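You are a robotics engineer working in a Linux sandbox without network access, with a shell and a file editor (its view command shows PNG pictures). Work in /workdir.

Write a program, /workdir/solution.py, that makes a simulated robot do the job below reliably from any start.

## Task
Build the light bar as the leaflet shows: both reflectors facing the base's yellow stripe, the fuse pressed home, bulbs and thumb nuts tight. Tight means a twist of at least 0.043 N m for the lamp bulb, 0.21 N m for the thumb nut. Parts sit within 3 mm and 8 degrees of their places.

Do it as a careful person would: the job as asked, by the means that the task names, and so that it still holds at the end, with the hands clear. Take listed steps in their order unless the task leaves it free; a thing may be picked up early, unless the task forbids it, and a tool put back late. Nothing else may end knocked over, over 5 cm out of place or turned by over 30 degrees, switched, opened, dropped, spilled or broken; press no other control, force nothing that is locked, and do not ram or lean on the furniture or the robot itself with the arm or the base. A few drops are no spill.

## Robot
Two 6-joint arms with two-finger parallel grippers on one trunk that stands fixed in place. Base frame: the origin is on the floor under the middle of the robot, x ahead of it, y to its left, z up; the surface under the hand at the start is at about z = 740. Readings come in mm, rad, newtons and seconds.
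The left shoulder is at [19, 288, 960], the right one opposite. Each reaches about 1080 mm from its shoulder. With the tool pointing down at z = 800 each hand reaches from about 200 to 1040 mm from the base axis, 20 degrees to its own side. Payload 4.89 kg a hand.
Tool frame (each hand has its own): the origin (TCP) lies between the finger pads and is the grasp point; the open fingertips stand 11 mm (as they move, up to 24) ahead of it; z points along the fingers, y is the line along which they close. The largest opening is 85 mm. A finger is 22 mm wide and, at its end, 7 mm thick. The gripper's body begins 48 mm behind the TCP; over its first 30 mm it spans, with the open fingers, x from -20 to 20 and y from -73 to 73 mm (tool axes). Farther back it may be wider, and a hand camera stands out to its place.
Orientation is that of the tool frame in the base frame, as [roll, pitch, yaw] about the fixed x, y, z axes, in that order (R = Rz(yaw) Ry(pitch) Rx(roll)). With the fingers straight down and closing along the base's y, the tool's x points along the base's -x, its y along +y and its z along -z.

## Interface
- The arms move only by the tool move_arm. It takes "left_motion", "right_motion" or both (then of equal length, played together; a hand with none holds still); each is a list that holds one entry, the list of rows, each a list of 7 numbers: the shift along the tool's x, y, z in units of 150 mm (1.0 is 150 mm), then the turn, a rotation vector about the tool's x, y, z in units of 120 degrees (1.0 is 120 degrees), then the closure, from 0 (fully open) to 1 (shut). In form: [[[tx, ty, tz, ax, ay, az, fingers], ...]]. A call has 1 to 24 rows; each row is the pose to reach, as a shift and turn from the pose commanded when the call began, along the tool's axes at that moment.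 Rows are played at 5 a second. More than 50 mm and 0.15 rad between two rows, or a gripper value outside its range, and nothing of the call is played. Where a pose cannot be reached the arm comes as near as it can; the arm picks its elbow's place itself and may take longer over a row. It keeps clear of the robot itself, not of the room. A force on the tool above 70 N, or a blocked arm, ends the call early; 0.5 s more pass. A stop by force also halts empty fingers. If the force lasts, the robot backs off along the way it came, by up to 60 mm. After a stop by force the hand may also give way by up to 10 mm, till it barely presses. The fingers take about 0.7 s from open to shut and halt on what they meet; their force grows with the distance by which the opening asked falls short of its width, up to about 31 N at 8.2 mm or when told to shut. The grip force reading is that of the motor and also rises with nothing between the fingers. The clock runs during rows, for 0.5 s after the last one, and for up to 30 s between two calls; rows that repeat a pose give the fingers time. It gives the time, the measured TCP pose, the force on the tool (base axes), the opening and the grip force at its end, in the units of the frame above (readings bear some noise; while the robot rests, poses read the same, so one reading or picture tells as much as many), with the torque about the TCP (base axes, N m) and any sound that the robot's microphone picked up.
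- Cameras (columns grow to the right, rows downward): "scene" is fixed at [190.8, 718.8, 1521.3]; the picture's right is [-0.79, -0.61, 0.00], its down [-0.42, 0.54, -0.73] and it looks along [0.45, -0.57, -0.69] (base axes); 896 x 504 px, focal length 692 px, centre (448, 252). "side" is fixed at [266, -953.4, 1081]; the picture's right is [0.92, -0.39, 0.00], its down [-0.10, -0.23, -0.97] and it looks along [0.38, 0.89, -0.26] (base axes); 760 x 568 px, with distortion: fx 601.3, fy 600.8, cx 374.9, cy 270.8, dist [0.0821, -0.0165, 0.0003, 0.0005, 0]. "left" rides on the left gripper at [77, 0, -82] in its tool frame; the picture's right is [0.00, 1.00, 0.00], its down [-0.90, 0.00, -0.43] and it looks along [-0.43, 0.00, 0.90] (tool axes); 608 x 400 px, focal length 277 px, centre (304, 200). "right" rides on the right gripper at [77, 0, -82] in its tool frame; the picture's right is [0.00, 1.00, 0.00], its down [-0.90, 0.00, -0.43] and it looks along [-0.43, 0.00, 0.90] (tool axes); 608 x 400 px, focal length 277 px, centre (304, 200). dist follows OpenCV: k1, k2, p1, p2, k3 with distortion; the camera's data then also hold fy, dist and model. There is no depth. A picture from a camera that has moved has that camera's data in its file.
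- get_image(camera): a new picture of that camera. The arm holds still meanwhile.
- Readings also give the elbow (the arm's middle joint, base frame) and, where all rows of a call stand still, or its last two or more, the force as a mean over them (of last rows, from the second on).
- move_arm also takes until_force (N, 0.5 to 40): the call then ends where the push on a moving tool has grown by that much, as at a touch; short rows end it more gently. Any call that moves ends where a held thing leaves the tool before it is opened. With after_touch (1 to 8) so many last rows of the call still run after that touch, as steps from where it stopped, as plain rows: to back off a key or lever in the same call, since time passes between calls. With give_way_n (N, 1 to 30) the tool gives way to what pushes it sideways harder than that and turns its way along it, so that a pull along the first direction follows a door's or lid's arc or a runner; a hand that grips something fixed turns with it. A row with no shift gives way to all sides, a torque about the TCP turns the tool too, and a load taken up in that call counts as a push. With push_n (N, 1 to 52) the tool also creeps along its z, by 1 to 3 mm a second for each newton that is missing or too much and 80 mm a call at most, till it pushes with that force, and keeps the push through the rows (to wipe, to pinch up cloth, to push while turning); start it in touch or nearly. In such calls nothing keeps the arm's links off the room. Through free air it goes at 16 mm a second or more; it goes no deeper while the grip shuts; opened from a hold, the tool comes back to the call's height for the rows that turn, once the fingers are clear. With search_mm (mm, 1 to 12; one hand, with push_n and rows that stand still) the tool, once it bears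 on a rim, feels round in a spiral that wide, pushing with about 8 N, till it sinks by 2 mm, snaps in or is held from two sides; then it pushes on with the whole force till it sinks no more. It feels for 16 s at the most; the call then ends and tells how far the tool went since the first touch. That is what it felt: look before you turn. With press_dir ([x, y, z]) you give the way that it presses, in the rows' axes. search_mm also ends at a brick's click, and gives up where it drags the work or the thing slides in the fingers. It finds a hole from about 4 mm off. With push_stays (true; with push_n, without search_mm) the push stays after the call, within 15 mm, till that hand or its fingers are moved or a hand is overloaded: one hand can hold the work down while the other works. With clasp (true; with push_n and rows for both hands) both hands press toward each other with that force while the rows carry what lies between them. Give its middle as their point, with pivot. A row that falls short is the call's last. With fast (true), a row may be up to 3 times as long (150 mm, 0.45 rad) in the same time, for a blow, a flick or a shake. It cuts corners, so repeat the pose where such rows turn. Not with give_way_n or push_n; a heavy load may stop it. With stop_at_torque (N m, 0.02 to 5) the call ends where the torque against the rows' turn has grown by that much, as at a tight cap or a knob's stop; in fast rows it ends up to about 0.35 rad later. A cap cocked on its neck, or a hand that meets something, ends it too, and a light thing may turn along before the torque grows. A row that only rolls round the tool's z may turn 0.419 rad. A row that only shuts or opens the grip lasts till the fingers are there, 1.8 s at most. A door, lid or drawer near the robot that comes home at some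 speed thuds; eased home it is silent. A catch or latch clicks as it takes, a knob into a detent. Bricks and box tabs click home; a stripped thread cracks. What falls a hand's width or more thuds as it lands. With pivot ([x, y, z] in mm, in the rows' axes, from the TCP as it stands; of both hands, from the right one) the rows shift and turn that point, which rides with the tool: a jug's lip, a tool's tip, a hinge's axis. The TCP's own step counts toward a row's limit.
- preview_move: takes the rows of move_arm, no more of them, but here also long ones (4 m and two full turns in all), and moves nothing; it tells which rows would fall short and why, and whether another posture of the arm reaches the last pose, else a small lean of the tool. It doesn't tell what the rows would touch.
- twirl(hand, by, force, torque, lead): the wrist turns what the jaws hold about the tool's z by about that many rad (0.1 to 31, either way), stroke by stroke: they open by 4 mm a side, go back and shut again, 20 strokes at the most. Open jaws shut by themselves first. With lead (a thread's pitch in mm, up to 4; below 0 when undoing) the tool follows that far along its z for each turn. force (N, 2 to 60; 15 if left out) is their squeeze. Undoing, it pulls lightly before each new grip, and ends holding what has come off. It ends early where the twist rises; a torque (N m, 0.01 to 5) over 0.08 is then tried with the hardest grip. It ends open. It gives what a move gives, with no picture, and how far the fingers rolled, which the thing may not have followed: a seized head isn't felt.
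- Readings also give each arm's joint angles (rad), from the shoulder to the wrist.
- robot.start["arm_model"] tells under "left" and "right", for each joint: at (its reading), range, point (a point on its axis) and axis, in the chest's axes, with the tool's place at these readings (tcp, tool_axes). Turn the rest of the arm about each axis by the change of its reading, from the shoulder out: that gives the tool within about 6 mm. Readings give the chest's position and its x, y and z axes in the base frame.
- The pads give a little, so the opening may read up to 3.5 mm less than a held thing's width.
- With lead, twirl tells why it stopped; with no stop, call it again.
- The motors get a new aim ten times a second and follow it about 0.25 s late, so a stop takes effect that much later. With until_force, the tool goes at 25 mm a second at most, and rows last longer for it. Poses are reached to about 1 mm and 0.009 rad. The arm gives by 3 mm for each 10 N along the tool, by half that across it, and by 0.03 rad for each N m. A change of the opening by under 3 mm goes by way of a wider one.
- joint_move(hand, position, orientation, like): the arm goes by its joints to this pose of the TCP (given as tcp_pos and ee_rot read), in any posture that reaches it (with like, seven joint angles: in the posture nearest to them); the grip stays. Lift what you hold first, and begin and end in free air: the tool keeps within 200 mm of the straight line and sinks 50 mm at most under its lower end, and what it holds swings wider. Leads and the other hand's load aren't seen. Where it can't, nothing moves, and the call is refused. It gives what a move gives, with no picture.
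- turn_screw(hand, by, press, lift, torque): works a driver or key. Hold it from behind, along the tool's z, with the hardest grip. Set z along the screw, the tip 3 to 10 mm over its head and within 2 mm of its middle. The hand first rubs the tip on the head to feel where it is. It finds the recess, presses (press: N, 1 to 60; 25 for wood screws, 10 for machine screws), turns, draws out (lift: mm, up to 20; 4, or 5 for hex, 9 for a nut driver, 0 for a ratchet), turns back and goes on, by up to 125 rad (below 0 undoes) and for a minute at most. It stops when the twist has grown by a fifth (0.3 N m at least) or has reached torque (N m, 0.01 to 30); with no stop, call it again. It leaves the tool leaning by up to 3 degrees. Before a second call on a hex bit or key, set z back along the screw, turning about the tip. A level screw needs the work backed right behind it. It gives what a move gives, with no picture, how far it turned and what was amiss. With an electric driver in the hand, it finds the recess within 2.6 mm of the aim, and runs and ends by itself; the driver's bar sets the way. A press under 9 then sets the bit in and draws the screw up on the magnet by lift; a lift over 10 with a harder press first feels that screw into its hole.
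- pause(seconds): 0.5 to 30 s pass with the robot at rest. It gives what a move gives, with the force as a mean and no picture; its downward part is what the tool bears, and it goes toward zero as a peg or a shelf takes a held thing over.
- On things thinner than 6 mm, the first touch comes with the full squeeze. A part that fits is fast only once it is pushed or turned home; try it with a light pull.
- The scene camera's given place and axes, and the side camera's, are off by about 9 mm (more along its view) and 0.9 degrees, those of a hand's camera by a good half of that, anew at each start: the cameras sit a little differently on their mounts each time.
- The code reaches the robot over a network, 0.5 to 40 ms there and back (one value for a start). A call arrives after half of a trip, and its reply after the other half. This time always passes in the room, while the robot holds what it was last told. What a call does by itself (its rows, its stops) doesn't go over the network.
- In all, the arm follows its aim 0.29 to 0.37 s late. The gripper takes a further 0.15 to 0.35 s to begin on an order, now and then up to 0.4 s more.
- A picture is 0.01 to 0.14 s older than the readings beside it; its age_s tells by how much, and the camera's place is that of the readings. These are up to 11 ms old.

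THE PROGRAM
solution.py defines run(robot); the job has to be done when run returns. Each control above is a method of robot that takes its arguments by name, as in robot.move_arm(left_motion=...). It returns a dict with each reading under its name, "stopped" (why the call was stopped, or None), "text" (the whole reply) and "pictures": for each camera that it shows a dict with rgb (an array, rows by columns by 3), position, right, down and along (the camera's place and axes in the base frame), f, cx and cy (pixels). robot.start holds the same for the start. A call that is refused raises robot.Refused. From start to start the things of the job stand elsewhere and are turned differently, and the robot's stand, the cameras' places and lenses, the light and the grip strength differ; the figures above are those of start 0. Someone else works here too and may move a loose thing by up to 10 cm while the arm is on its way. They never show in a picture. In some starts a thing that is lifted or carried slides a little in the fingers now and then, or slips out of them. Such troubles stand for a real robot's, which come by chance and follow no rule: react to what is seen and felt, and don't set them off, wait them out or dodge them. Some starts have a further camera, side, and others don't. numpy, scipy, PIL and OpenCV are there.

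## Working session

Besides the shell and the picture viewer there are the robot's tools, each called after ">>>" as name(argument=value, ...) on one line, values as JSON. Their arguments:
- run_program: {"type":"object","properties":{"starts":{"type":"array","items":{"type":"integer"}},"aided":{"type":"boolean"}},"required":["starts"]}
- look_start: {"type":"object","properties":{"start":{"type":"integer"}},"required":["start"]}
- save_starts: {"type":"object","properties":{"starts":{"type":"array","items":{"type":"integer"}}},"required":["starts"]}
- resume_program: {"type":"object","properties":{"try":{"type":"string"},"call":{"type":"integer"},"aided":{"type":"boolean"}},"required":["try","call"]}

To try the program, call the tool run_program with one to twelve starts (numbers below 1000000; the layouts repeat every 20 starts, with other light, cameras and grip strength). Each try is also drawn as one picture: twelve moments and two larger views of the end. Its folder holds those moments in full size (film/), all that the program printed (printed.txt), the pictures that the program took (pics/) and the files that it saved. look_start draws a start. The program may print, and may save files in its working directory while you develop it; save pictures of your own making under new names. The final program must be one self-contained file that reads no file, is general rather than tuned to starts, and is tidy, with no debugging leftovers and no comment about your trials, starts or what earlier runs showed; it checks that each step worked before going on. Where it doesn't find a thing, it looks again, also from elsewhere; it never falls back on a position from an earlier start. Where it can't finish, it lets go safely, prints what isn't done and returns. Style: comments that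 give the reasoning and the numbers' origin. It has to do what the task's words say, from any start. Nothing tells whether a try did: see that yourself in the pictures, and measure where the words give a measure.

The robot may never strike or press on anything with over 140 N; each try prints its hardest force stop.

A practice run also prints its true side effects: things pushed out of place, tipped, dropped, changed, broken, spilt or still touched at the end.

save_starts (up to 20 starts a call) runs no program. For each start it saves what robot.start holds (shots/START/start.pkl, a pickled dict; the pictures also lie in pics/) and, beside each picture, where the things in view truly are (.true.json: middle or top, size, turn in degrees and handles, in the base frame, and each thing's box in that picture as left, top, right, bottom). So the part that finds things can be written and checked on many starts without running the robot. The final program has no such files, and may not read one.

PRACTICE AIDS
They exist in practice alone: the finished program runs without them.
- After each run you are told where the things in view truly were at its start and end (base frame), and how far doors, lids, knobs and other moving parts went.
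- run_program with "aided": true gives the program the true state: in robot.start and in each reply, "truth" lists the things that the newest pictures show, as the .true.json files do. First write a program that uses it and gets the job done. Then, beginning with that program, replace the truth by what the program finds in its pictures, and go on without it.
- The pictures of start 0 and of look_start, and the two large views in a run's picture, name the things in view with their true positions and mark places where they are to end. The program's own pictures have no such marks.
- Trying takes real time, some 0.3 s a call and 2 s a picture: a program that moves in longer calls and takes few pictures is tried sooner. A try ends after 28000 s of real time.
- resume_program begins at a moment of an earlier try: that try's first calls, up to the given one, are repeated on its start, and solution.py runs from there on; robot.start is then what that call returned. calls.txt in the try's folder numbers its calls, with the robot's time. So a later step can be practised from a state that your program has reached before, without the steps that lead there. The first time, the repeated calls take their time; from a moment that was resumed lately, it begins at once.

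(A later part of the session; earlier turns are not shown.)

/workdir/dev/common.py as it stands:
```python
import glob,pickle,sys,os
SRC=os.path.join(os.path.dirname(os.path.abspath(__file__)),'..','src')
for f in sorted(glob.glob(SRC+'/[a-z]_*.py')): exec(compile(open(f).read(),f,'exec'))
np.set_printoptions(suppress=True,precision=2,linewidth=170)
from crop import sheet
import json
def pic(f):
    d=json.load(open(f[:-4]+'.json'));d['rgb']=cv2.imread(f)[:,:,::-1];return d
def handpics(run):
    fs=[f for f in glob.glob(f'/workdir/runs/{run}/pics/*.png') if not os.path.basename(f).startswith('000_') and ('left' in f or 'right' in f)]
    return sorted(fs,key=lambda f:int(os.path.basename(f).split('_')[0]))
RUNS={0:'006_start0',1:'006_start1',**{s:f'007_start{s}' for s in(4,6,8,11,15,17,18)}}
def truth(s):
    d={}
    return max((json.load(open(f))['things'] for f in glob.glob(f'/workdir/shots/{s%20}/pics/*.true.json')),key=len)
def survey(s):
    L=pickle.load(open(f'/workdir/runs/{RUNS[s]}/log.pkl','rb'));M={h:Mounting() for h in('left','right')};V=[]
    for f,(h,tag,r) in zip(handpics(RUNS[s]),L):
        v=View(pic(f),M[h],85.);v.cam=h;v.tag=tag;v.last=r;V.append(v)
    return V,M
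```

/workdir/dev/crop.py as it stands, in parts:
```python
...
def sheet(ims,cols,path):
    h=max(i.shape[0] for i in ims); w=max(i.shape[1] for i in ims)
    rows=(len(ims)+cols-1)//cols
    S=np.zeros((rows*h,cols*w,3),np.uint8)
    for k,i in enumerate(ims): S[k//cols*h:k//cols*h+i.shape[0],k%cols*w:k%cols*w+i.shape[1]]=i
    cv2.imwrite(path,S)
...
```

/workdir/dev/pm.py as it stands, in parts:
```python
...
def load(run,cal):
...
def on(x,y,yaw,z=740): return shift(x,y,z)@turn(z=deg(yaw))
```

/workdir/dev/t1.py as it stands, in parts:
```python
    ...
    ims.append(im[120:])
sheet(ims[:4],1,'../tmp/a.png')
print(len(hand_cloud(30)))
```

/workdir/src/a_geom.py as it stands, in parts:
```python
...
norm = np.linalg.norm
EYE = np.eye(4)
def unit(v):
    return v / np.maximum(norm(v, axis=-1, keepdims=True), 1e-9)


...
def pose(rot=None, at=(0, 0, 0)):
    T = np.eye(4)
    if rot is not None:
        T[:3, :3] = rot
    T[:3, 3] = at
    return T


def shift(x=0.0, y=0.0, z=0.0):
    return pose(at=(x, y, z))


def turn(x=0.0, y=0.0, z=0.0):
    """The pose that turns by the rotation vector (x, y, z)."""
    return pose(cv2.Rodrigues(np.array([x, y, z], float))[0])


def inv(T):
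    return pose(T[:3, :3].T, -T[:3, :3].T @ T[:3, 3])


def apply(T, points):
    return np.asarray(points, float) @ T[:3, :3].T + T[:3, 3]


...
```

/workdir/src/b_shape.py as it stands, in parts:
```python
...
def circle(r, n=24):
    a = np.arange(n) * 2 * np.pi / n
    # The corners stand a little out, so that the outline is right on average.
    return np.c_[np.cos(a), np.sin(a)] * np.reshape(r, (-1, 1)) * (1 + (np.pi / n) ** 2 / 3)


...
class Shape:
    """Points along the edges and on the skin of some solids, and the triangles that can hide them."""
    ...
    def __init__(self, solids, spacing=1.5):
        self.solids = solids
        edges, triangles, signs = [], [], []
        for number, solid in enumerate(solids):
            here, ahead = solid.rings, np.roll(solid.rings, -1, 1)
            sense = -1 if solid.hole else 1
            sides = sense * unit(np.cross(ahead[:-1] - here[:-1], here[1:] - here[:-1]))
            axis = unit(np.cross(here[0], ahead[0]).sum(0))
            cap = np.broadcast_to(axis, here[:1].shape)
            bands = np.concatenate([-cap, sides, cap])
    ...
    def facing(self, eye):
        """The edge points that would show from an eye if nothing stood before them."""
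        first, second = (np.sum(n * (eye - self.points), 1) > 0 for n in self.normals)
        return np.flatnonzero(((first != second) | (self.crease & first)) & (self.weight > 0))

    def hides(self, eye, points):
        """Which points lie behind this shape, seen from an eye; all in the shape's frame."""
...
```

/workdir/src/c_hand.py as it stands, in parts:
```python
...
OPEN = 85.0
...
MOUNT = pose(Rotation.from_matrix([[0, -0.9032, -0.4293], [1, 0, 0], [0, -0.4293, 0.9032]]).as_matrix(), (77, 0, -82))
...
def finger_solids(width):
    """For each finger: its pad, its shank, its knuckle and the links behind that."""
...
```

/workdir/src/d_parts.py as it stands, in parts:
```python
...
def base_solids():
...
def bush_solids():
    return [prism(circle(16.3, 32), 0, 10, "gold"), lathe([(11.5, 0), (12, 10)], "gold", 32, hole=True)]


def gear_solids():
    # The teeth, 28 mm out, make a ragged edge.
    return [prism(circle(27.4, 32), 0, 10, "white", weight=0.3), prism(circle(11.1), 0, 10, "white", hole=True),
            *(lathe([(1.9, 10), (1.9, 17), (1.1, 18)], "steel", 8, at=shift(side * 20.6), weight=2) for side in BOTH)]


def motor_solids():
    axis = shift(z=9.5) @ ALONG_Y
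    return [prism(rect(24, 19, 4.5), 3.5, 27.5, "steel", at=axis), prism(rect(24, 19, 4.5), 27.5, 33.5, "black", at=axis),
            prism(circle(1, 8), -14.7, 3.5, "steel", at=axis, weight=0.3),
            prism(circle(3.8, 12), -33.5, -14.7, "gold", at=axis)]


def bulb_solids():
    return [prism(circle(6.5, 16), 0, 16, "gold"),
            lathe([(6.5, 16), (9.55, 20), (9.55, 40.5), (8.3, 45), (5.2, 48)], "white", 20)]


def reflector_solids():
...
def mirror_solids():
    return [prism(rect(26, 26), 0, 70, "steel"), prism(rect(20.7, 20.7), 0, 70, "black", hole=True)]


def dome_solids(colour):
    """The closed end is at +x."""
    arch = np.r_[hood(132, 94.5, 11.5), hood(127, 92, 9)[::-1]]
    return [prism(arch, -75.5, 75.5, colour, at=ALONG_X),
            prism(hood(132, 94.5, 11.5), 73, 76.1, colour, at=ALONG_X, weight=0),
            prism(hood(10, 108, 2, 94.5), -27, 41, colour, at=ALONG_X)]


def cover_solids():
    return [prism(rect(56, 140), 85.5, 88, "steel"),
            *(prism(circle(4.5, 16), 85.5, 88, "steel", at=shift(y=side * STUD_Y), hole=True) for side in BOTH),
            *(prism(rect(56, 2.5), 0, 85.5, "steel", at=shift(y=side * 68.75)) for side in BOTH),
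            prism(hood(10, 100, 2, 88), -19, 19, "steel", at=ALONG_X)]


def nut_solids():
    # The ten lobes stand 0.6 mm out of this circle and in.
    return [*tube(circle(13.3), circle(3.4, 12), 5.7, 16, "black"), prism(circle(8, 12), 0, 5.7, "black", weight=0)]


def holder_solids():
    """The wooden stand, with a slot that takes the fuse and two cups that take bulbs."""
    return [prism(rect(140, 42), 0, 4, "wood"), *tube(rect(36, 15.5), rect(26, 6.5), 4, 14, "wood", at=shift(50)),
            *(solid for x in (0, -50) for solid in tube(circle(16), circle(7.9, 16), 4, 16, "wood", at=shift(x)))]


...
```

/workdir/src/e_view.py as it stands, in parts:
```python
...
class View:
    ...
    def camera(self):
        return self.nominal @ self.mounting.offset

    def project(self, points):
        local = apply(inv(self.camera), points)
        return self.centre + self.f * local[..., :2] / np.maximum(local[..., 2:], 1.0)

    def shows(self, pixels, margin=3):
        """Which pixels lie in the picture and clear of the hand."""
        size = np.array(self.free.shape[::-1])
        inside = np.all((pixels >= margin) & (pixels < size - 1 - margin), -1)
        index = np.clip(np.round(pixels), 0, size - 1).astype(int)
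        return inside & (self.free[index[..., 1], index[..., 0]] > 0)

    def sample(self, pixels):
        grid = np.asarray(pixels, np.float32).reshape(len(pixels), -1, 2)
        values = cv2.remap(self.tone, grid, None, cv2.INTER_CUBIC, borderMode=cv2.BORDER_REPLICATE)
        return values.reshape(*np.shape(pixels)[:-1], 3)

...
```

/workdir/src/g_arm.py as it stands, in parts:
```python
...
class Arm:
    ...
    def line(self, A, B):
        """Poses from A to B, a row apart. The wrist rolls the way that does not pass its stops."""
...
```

```bash
cd /workdir/dev && cat > c2.py <<'E'
from pm import *
cal=pickle.load(open('cal.pkl','rb'))
SH={0:base_solids(),1:bush_solids(),2:gear_solids(),3:motor_solids(),4:reflector_solids(),5:dome_solids('red'),10:dome_solids('amber'),11:mirror_solids(),12:cover_solids(),13:bulb_solids(),14:nut_solids()}
SH={k:Shape(v) for k,v in SH.items()};SH.update({6:SH[1],7:SH[2],8:SH[3],9:SH[4],15:SH[13]})
D={}
for s,h in((0,'right'),(1,'left'),(1,'right'),(4,'left'),(8,'right'),(11,'right'),(15,'right'),(17,'left'),(17,'right'),(18,'left'),(0,'left')):
    V,M=survey(s);M[h].offset=cal[s,h][0];tr=truth(s)
    if (s,h)==(0,'left'): M[h].offset=shift(-1,1,7.4)@turn(.0045,-.0053,.0008)
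    items=[(SH[i],on(*t['centre'][:2],t['yaw'])@shift(y=-2*(i in(4,9)))) for i,t in enumerate(tr)]
    if s==0: items+=[(Shape(holder_solids()),on(520.3,61,-90))]
    tb=[]
    for v in V:
        if v.cam!=h: continue
        c=v.tone[::4,::4].reshape(-1,3);g=c[(c[:,1]>c[:,0]*1.07)&(c[:,1]>c[:,2]*1.05)&(c[:,1]>90)];t=np.median(g,0);tb.append(t)
        g=c[(c[:,1]>c[:,0]*1.07)&(c[:,1]>c[:,2]*1.05)]
        D.setdefault('table',[]).append(g[::40]/t)
        for S,T in items:
            p,n,o=(a[:500] for a in S.skin);eye=apply(inv(T),v.camera[:3,3])
            k=(np.sum(n*unit(eye-p),1)>.3)&v.shows(v.project(apply(T,p)))
            p,n,o=p[k],n[k],o[k]
            for S2,T2 in items:
                if len(p): k=~S2.hides(apply(inv(T2),v.camera[:3,3]),apply(inv(T2)@T,p));p,n,o=p[k],n[k],o[k]
            if not len(p): continue
            c=v.sample(v.project(apply(T,p)))/t
            for ci,oi,ni in zip(c,o,n):
                m=S.solids[oi].colour
                D.setdefault(m+('top' if m=='steel' and ni[2]>.7 else ''),[]).append(ci[None])
    print(s,h,np.min(tb,0),np.median(tb,0),np.max(tb,0))
ims=[]
for m,c in D.items():
    c=np.concatenate(c)+.04;c=c[np.random.permutation(len(c))[:4000]];l=np.log(np.maximum(c,.01));a,b,L=l[:,0]-l[:,1],l[:,1]-l[:,2],l[:,1]
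    print(m,len(c),*[np.percentile(x,[5,25,50,75,95]) for x in(a,b,L)])
    im=np.full((300,600,3),(255,235,235),np.uint8)
    for k in range(-4,5):
        cv2.line(im,(80+k*50,0),(80+k*50,300),(200,180,180) if k else (200,0,0));cv2.line(im,(380+k*50,0),(380+k*50,300),(200,180,180) if k else (200,0,0));cv2.line(im,(0,200+k*50),(600,200+k*50),(200,180,180))
    for ci,x,y,z in zip(c,a,b,L):
        col=tuple(map(float,((ci-.04)*[145,180,150])[::-1]*.85))
        cv2.circle(im,(int(80+100*x),int(250-100*y)),1,col,-1);cv2.circle(im,(int(380+100*x),int(50-100*z)),1,col,-1)
    cv2.putText(im,m,(3,14),0,.6,(0,0,0));ims.append(im)
sheet(ims,3,'../tmp/a.png')
E
python c2.py
```

```text
0 right [120.82 148.93 127.28] [136.1  168.   145.88] [164.82 200.41 173.19]
1 left [113.46 135.81 114.63] [136.08 162.46 137.5 ] [147.18 172.9  147.43]
1 right [125.11 153.09 133.3 ] [135.32 164.45 143.95] [150.25 182.18 159.73]
4 left [116.82 136.89 112.62] [134.32 154.92 130.28] [146.44 169.86 143.31]
8 right [109.89 132.32 112.2 ] [131.61 157.89 134.12] [141.99 169.89 145.25]
11 right [131.05 154.89 129.07] [148.05 175.17 146.8 ] [162.51 190.73 161.02]
15 right [146.11 177.28 152.47] [162.94 197.82 170.12] [168.65 205.89 177.24]
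17 left [119.45 144.86 126.04] [135.09 161.62 141.7 ] [146.34 173.36 152.51]
17 right [132.49 158.7  141.6 ] [151.09 180.07 161.46] [169.88 199.74 179.89]
18 left [129.45 152.29 127.38] [146.79 170.77 143.56] [158.54 183.37 154.49]
0 left [128.99 153.7  131.3 ] [141.09 166.63 142.49] [166.51 196.29 169.06]
table 4000 [-0.03 -0.01  0.    0.01  0.04] [-0.02 -0.01 -0.    0.01  0.04] [-0.44 -0.05  0.04  0.09  0.16]
black 4000 [-0.01  0.15  0.19  0.2   0.23] [-0.12 -0.11 -0.1  -0.05  0.06] [-1.62 -0.99 -0.74 -0.59 -0.4 ]
steel 4000 [-0.08 -0.06 -0.02  0.02  0.19] [-0.07 -0.01  0.01  0.02  0.04] [-0.95 -0.6  -0.41 -0.2  -0.03]
white 4000 [0.09 0.16 0.18 0.19 0.21] [-0.14 -0.1  -0.06  0.    0.09] [-0.58 -0.06  0.31  0.39  0.45]
gold 4000 [0.04 0.15 0.2  0.28 0.36] [-0.07  0.16  0.35  0.53  0.81] [-0.86 -0.62 -0.2   0.2   0.41]
steeltop 4000 [0.14 0.17 0.18 0.19 0.22] [-0.16 -0.14 -0.12 -0.1  -0.04] [-0.21  0.1   0.27  0.37  0.42]
red 4000 [0.32 0.9  1.05 1.1  1.2 ] [-0.08 -0.03 -0.    0.02  0.07] [-1.63 -1.46 -1.27 -1.15 -0.28]
wood 2024 [0.27 0.37 0.39 0.42 0.52] [0.17 0.22 0.25 0.29 0.58] [-1.16 -0.42 -0.13  0.01  0.18]
amber 4000 [0.34 0.6  0.64 0.7  0.81] [0.16 0.47 0.56 0.62 0.75] [-1.04 -0.9  -0.71 -0.56 -0.16]
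```

View /workdir/tmp/a.png

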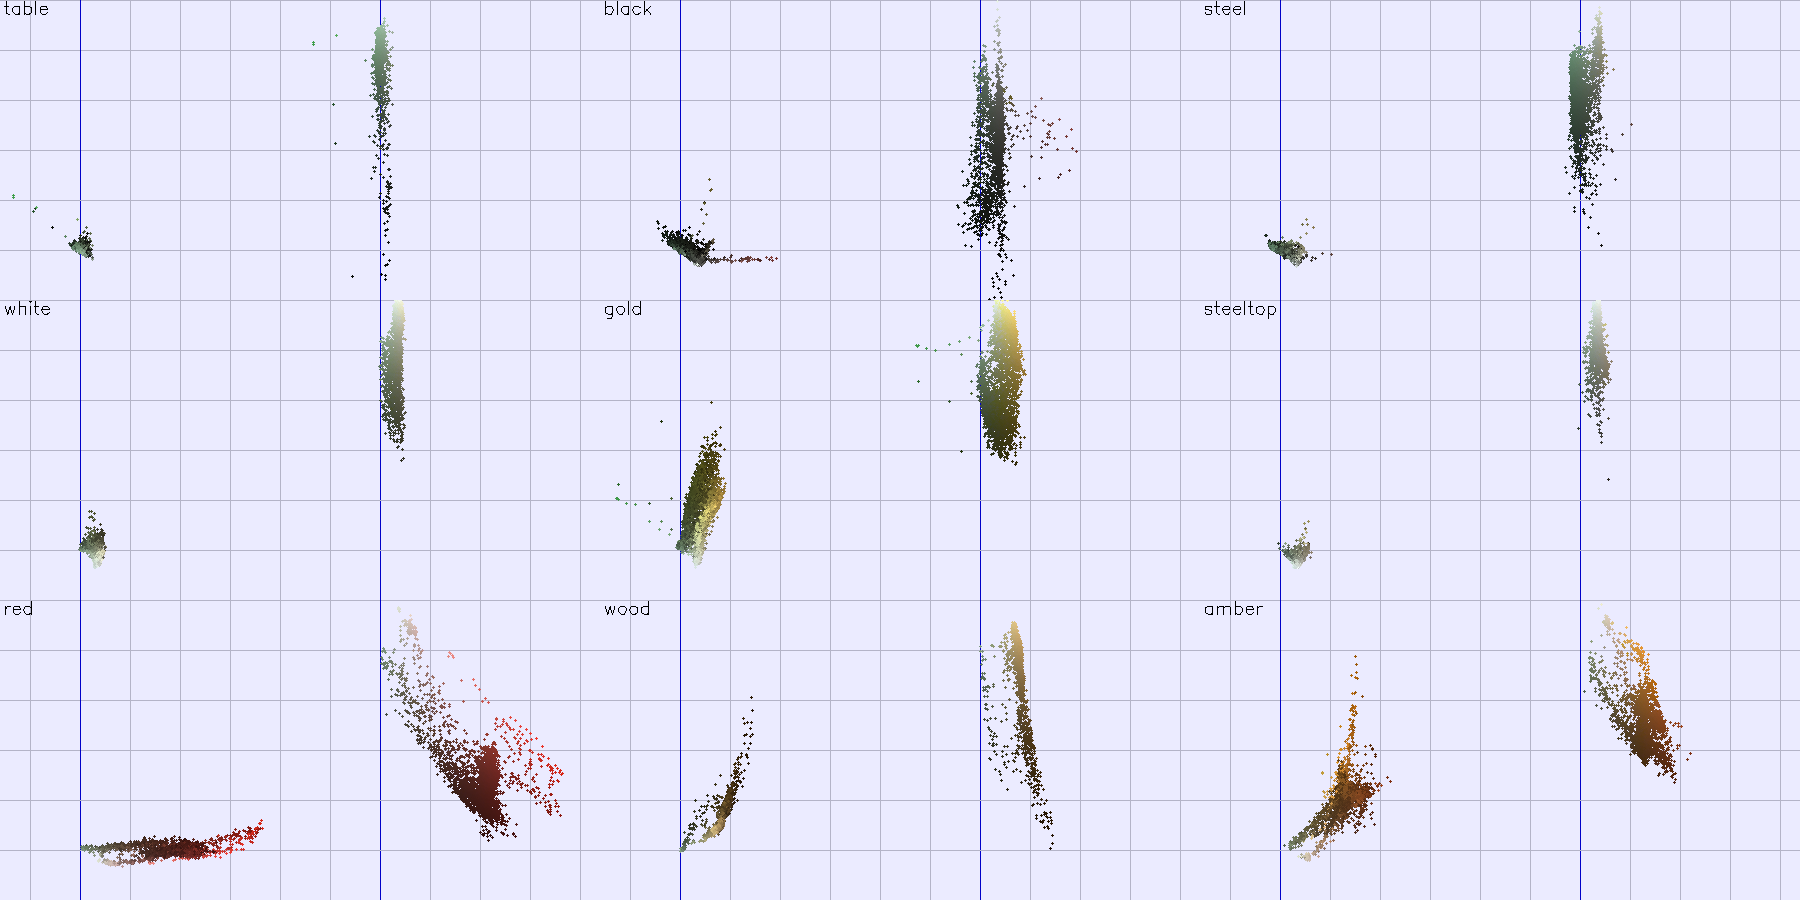

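```bash
cd /workdir && cat > src/e_view.py <<'E'
# ---------------------------------------------------------------------------
# Pictures, and fitting shapes to them
# ---------------------------------------------------------------------------

# Colours are taken relative to the green bench, which cancels exposure and colour cast.
# Each is one or more ranges of log(red / green), log(green / blue) and log(green).
GLARE = (0.13, 0.25), (-0.2, 0.1), (0.15, 1.0)
COLOURS = {
    "bench": [((-0.05, 0.05), (-0.05, 0.06), (-0.25, 0.35))],
    "black": [((-0.05, 0.27), (-0.17, 0.12), (-4.0, -0.7)), ((0.14, 0.27), (-0.17, -0.05), (-1.0, -0.35))],
    "white": [((0.12, 0.25), (-0.17, 0.1), (-0.15, 1.0))],
    "steel": [((0.12, 0.25), (-0.2, -0.05), (-0.4, 1.0)), ((-0.1, 0.06), (-0.05, 0.06), (-1.3, -0.3))],
    "gold": [((0.12, 0.35), (0.12, 1.2), (-1.0, 1.0)), GLARE],
    "green": [((-1.5, -0.3), (0.12, 1.0), (-1.5, 0.5))],
    "red": [((0.7, 2.0), (-0.15, 0.25), (-2.5, 0.0))],
    "amber": [((0.54, 0.95), (0.35, 2.0), (-1.5, 0.3))],
    "wood": [((0.33, 0.52), (0.15, 0.5), (-1.2, 0.4))],
    "paper": [((0.12, 0.7), (-0.17, 0.6), (-0.4, 1.0))],
}
BLEND = 0.06, 0.08, 0.2  # how far beyond its range a colour fades out

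Edges = namedtuple("Edges", "points across offset clear span")


def disc(radius):
    span = np.arange(-int(radius), int(radius) + 1)
    return (np.hypot(span, span[:, None]) <= radius).astype(np.uint8)


def likeness(hues, colour):
    """How well hues (last axis as in COLOURS) go with a colour, from 0 to 1."""
    best = 0
    for ranges in COLOURS[colour]:
        beyond = [(abs(hues[..., k] - (low + high) / 2) - (high - low) / 2) / BLEND[k]
                  for k, (low, high) in enumerate(ranges)]
        best = np.maximum(best, np.minimum(1 - np.maximum.reduce(beyond), 1))
    return best


class Mounting:
    """What is known of a hand camera."""

    def __init__(self):
        self.offset = EYE  # how it really sits, as a pose in its nominal frame
        self.slack = 20  # pixels by which the fingers may be off their computed place
        self.bench = np.float32([140, 168, 143])  # the bench's colour when it was last in view


class View:
    """One picture from a hand camera."""

    def __init__(self, picture, mounting, width=OPEN):
        axes = np.array([picture["right"], picture["down"], picture["along"]], float).T
        self.nominal = pose(Rotation.from_matrix(axes).as_matrix(), picture["position"])
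        self.tool = self.nominal @ inv(MOUNT)
        self.mounting, self.width = mounting, width
        self.f = float(picture["f"])
        self.centre = np.array([picture["cx"], picture["cy"]]) - 0.5  # as array indices
        self.rgb = np.ascontiguousarray(picture["rgb"], np.uint8)
        self.tone = cv2.GaussianBlur(self.rgb.astype(np.float32), (0, 0), 0.5)
        some = self.tone[::4, ::4].reshape(-1, 3)
        r, g, b = some.T
        greenish = (g > 1.07 * r) & (g < 1.4 * r) & (g > 1.05 * b) & (g > 90)
        if greenish.mean() > 0.03:
            mounting.bench = np.median(some[greenish], 0)
        self.bench = mounting.bench
        self.mask_hand()

    def mask_hand(self):
        """Make the map that is 0 where the hand's own fingers are in the picture."""
        self.free = np.ones(self.rgb.shape[:2], np.uint8)
        for solid in finger_solids(self.width):
            corners = self.project(apply(self.tool, solid.rings.reshape(-1, 3)))
            cv2.fillConvexPoly(self.free, cv2.convexHull(np.round(corners).astype(np.int32)), 0)
        self.free = cv2.erode(self.free, disc(self.mounting.slack))

    @property
    def camera(self):
        return self.nominal @ self.mounting.offset

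    def project(self, points):
        local = apply(inv(self.camera), points)
        return self.centre + self.f * local[..., :2] / np.maximum(local[..., 2:], 1.0)

    def shows(self, pixels, margin=3):
        """Which pixels lie in the picture and clear of the hand."""
        size = np.array(self.free.shape[::-1])
        inside = np.all((pixels >= margin) & (pixels < size - 1 - margin), -1)
        index = np.clip(np.round(pixels), 0, size - 1).astype(int)
        return inside & (self.free[index[..., 1], index[..., 0]] > 0)

    def sample(self, pixels):
        grid = np.asarray(pixels, np.float32).reshape(len(pixels), -1, 2)
        values = cv2.remap(self.tone, grid, None, cv2.INTER_CUBIC, borderMode=cv2.BORDER_REPLICATE)
        return values.reshape(*np.shape(pixels)[:-1], 3)

    def hues(self, rgb):
        logs = np.log(np.maximum(rgb, 0) / self.bench + 0.04)
        return np.stack([logs[..., 0] - logs[..., 1], logs[..., 1] - logs[..., 2], logs[..., 1]], -1)

    def unhidden(self, points, bodies):
        """The numbers of those points that show in the picture; bodies are pairs of shape and pose."""
        index = np.flatnonzero(self.shows(self.project(points)))
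        eye = self.camera[:3, 3]
        for shape, T in bodies:
            if len(index):
                back = inv(T)
                index = index[~shape.hides(apply(back, eye), apply(back, points[index]))]
        return index

    def visible(self, shape, T, others=()):
        """The edge points that show of a shape at pose T."""
        index = shape.facing(apply(inv(T), self.camera[:3, 3]))
        return index[self.unhidden(apply(T, shape.points[index]), [(shape, T), *others])]

    def seek(self, shape, T, index, reach):
        """Look across the projected edges, up to reach pixels, for a clear change of colour.

        Gives for each point its place, the edge's normal in the picture, the offset found along it,
        how clear the edge is (0 to 1), and how many pixels of edge the point stands for.
        """
        points = apply(T, shape.points[index])
        pixels = self.project(points)
        along = self.project(points + 0.1 * shape.tangents[index] @ T[:3, :3].T) - pixels
        span = np.minimum(norm(along, axis=1) * 10 * shape.length[index], 4.0) * shape.weight[index]
        along = unit(along)
        normals = [n[index] @ T[:3, :3].T for n in shape.normals]
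        inner = np.all([np.sum(n * (self.camera[:3, 3] - points), 1) > 0 for n in normals], 0)
        across = along[:, ::-1] * [-1, 1]
        across[np.sum(across * (self.project(points + 0.1 * sum(normals)) - pixels), 1) < 0] *= -1  # outward

        steps = np.arange(-reach - 1.5, reach + 1.51, 0.5)
        strip = self.sample(pixels[:, None, None] + steps[:, None, None] * across[:, None, None]
                            + np.array([-1.0, 0, 1])[:, None] * along[:, None, None])
        profile, steps = strip.mean(2), steps[3:-3]
        change = norm(profile[:, 3:-1] - profile[:, 1:-3], axis=2)
        lengthwise = norm(strip[:, 3:-3, 2] - strip[:, 3:-3, 0], axis=2) / 2
        before, peak, after = change[:, :-2], change[:, 1:-1], change[:, 2:]
        # Grain gives changes of about 4 grey levels; an edge that runs askew is another thing's.
        clear = peak ** 2 / (peak ** 2 + 10.0 ** 2 + (2.5 * lengthwise) ** 2)
        clear *= (peak >= before) & (peak > after)

        # An outline has the part's colour on its inner side only, any other edge on both sides.
        hues, own = self.hues(profile), np.zeros(profile.shape[:2])
        colours = shape.colours[shape.solid[index]]
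        for colour in set(colours):
            own[colours == colour] = likeness(hues[colours == colour], colour)
        apt = 0.2 + 0.8 * own[:, :-6] * np.where(inner[:, None], own[:, 6:], 1 - 0.6 * own[:, 6:])

        merit = clear * apt * peak ** 0.4 * np.exp(-0.5 * (steps / (0.8 * reach)) ** 2)
        best = np.arange(len(index)), merit.argmax(1)
        bend = np.minimum(before[best] - 2 * peak[best] + after[best], -1e-6)
        offset = steps[best[1]] + np.clip(0.25 * (before[best] - after[best]) / bend, -0.25, 0.25)
        return Edges(points, across, offset, clear[best], span * np.where(inner, 0.5, 1.0))

    def slopes(self, edges):
        """By how many pixels each edge point moves along its normal for each mm in the room."""
        camera = self.camera
        local = apply(inv(camera), edges.points)
        depth = local[:, 2:]
        rate = np.c_[edges.across, -np.sum(edges.across * local[:, :2], 1, keepdims=True) / depth]
        return (rate * self.f / depth) @ camera[:3, :3].T


def trust(edges, reach):
    """Least-squares weights (1 / px^2) for edges found within a reach; outliers count for little."""
    return edges.clear * edges.span / 4 / (1 + (edges.offset / (0.6 * reach)) ** 2) ** 2 / (0.3 * reach) ** 2


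E
sed -i 's/        self.solids = solids$/        self.solids, self.colours = solids, np.array([solid.colour for solid in solids])/' src/b_shape.py
cd dev; python c1.py
```

```text
0 left [-0.54  0.49  0.  ] -0.19 [-1.26  1.22  7.22] [ 5.36 -4.04 -1.74] 0.33 0.8 85.6
0 left [-0.53  0.48  0.06] -0.19 [-1.26  1.23  7.17] [ 5.34 -4.04 -1.83] 0.32 1.4 85.6
0 right [ 0.77  0.7  -0.  ] -0.5 [-2.11 -1.26 -9.13] [-0.87 -2.67 10.07] 0.32 0.8 85.5
0 right [ 0.7   0.66 -0.71] -0.44 [-2.18 -1.41 -8.43] [-0.76 -2.42  9.08] 0.32 1.4 85.5
1 left [0.7  0.24 0.  ] 0.49 [1.53 1.59 4.98] [ 6.51 11.36  1.98] 0.3 0.8 85.5
1 left [ 0.71  0.24 -0.12] 0.49 [1.54 1.57 5.11] [ 6.59 11.31  2.01] 0.3 1.4 85.5
1 right [ 0.76 -0.16  0.  ] 0.37 [ 4.01  0.27 -4.08] [-5.98  0.88  6.21] 0.32 0.8 85.2
1 right [ 0.76 -0.17  0.  ] 0.36 [ 4.02  0.29 -4.08] [-5.9   0.85  6.3 ] 0.32 1.3 85.2
4 left [ 0.05 -0.37  0.  ] 0.42 [ 0.24 -0.31  6.1 ] [ 4.95  4.35 -5.33] 0.37 0.8 85.2
4 left [ 0.07 -0.37 -0.23] 0.42 [ 0.24 -0.38  6.32] [ 5.06  4.36 -5.32] 0.36 1.4 85.2
4 right [ 0.64 -0.72 -0.  ] 0.29 [ 3.06 -5.51 -0.35] [ 4.22  4.85 12.48] 0.39 0.8 85.4
4 right [ 0.57 -0.73 -1.19] 0.36 [ 2.93 -5.71  0.83] [ 4.78  5.24 11.41] 0.37 1.3 85.4
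6 left [-0.5   0.35  0.  ] 0.01 [-0.43 -3.97  5.44] [ 4.3  -9.39 -2.46] 0.31 0.9 85.0
6 left [-0.51  0.34 -0.13] -0.0 [-0.42 -4.    5.56] [ 4.36 -9.43 -2.34] 0.31 1.5 85.0
8 left [-0.06 -0.09  0.  ] 0.48 [-0.74  5.61  5.63] [5.84 5.61 0.18] 0.31 0.8 85.3
8 left [-0.07 -0.09 -0.19] 0.46 [-0.72  5.56  5.83] [5.87 5.51 0.39] 0.31 1.4 85.3
8 right [ 0.23  1.15 -0.  ] 0.37 [-4.82 -1.7  -1.56] [0.48 5.04 0.68] 0.34 0.8 85.4
8 right [ 0.21  1.14 -0.45] 0.39 [-4.83 -1.8  -1.11] [0.59 5.09 0.29] 0.35 1.4 85.4
11 left [ 0.1  -0.51 -0.  ] -0.4 [ 4.06 -0.23 10.79] [6.42 1.93 2.99] 0.31 0.8 85.2
11 left [ 0.06 -0.5  -0.58] -0.44 [ 4.12 -0.32 11.37] [6.77 1.69 3.47] 0.3 1.3 85.2
11 right [-1.15 -0.18 -0.  ] -0.44 [-3.53  2.15 -1.3 ] [-8.38  6.59 17.22] 0.32 0.8 85.2
11 right [-1.21 -0.19 -0.57] -0.39 [-3.59  2.06 -0.75] [-8.11  6.82 16.47] 0.31 1.4 85.2
15 left [ 0.14 -0.46 -0.  ] -0.14 [-0.19  0.38 13.42] [ 4.96 -3.57 -4.76] 0.36 0.8 85.0
15 left [ 0.1  -0.42 -0.56] -0.17 [-0.18  0.29 13.98] [ 5.23 -3.61 -4.24] 0.35 1.3 85.0
15 right [-0.62 -0.66  0.  ] -0.44 [ 0.93 -2.73 -0.47] [-1.29  1.   -1.08] 0.33 0.8 85.0
15 right [-0.64 -0.67 -0.16] -0.43 [ 0.91 -2.76 -0.31] [-1.21  1.05 -1.29] 0.34 1.3 85.0
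17 left [-0.31 -0.32  0.  ] -0.33 [ 2.22 -1.97 -7.7 ] [ 2.37  0.87 -1.28] 0.32 0.8 85.1
17 left [-0.3  -0.31 -0.05] -0.33 [ 2.21 -1.95 -7.64] [ 2.42  0.88 -1.26] 0.32 1.4 85.1
17 right [-0.32 -0.76 -0.  ] -0.45 [-3.62  2.68 -1.34] [ 4.09 -2.61 -2.48] 0.3 0.8 85.2
17 right [-0.39 -0.78 -0.66] -0.4 [-3.7   2.56 -0.68] [ 4.33 -2.3  -3.41] 0.3 1.3 85.2
18 left [ 0.21 -0.33 -0.  ] 0.17 [ 3.65  1.59 -1.05] [-2.14  8.71 -2.34] 0.37 0.8 85.1
18 left [ 0.2  -0.33 -0.49] 0.16 [ 3.66  1.41 -0.58] [-2.18  8.68 -2.04] 0.37 1.3 85.1
18 right [-0.4  -0.58 -0.  ] -0.27 [-9.07 -1.89  2.4 ] [-10.04  -1.66  10.8 ] 0.4 0.7 85.2
18 right [-0.45 -0.62 -1.  ] -0.24 [-9.08 -2.09  3.39] [-9.86 -1.58 10.08] 0.39 1.2 85.2
```

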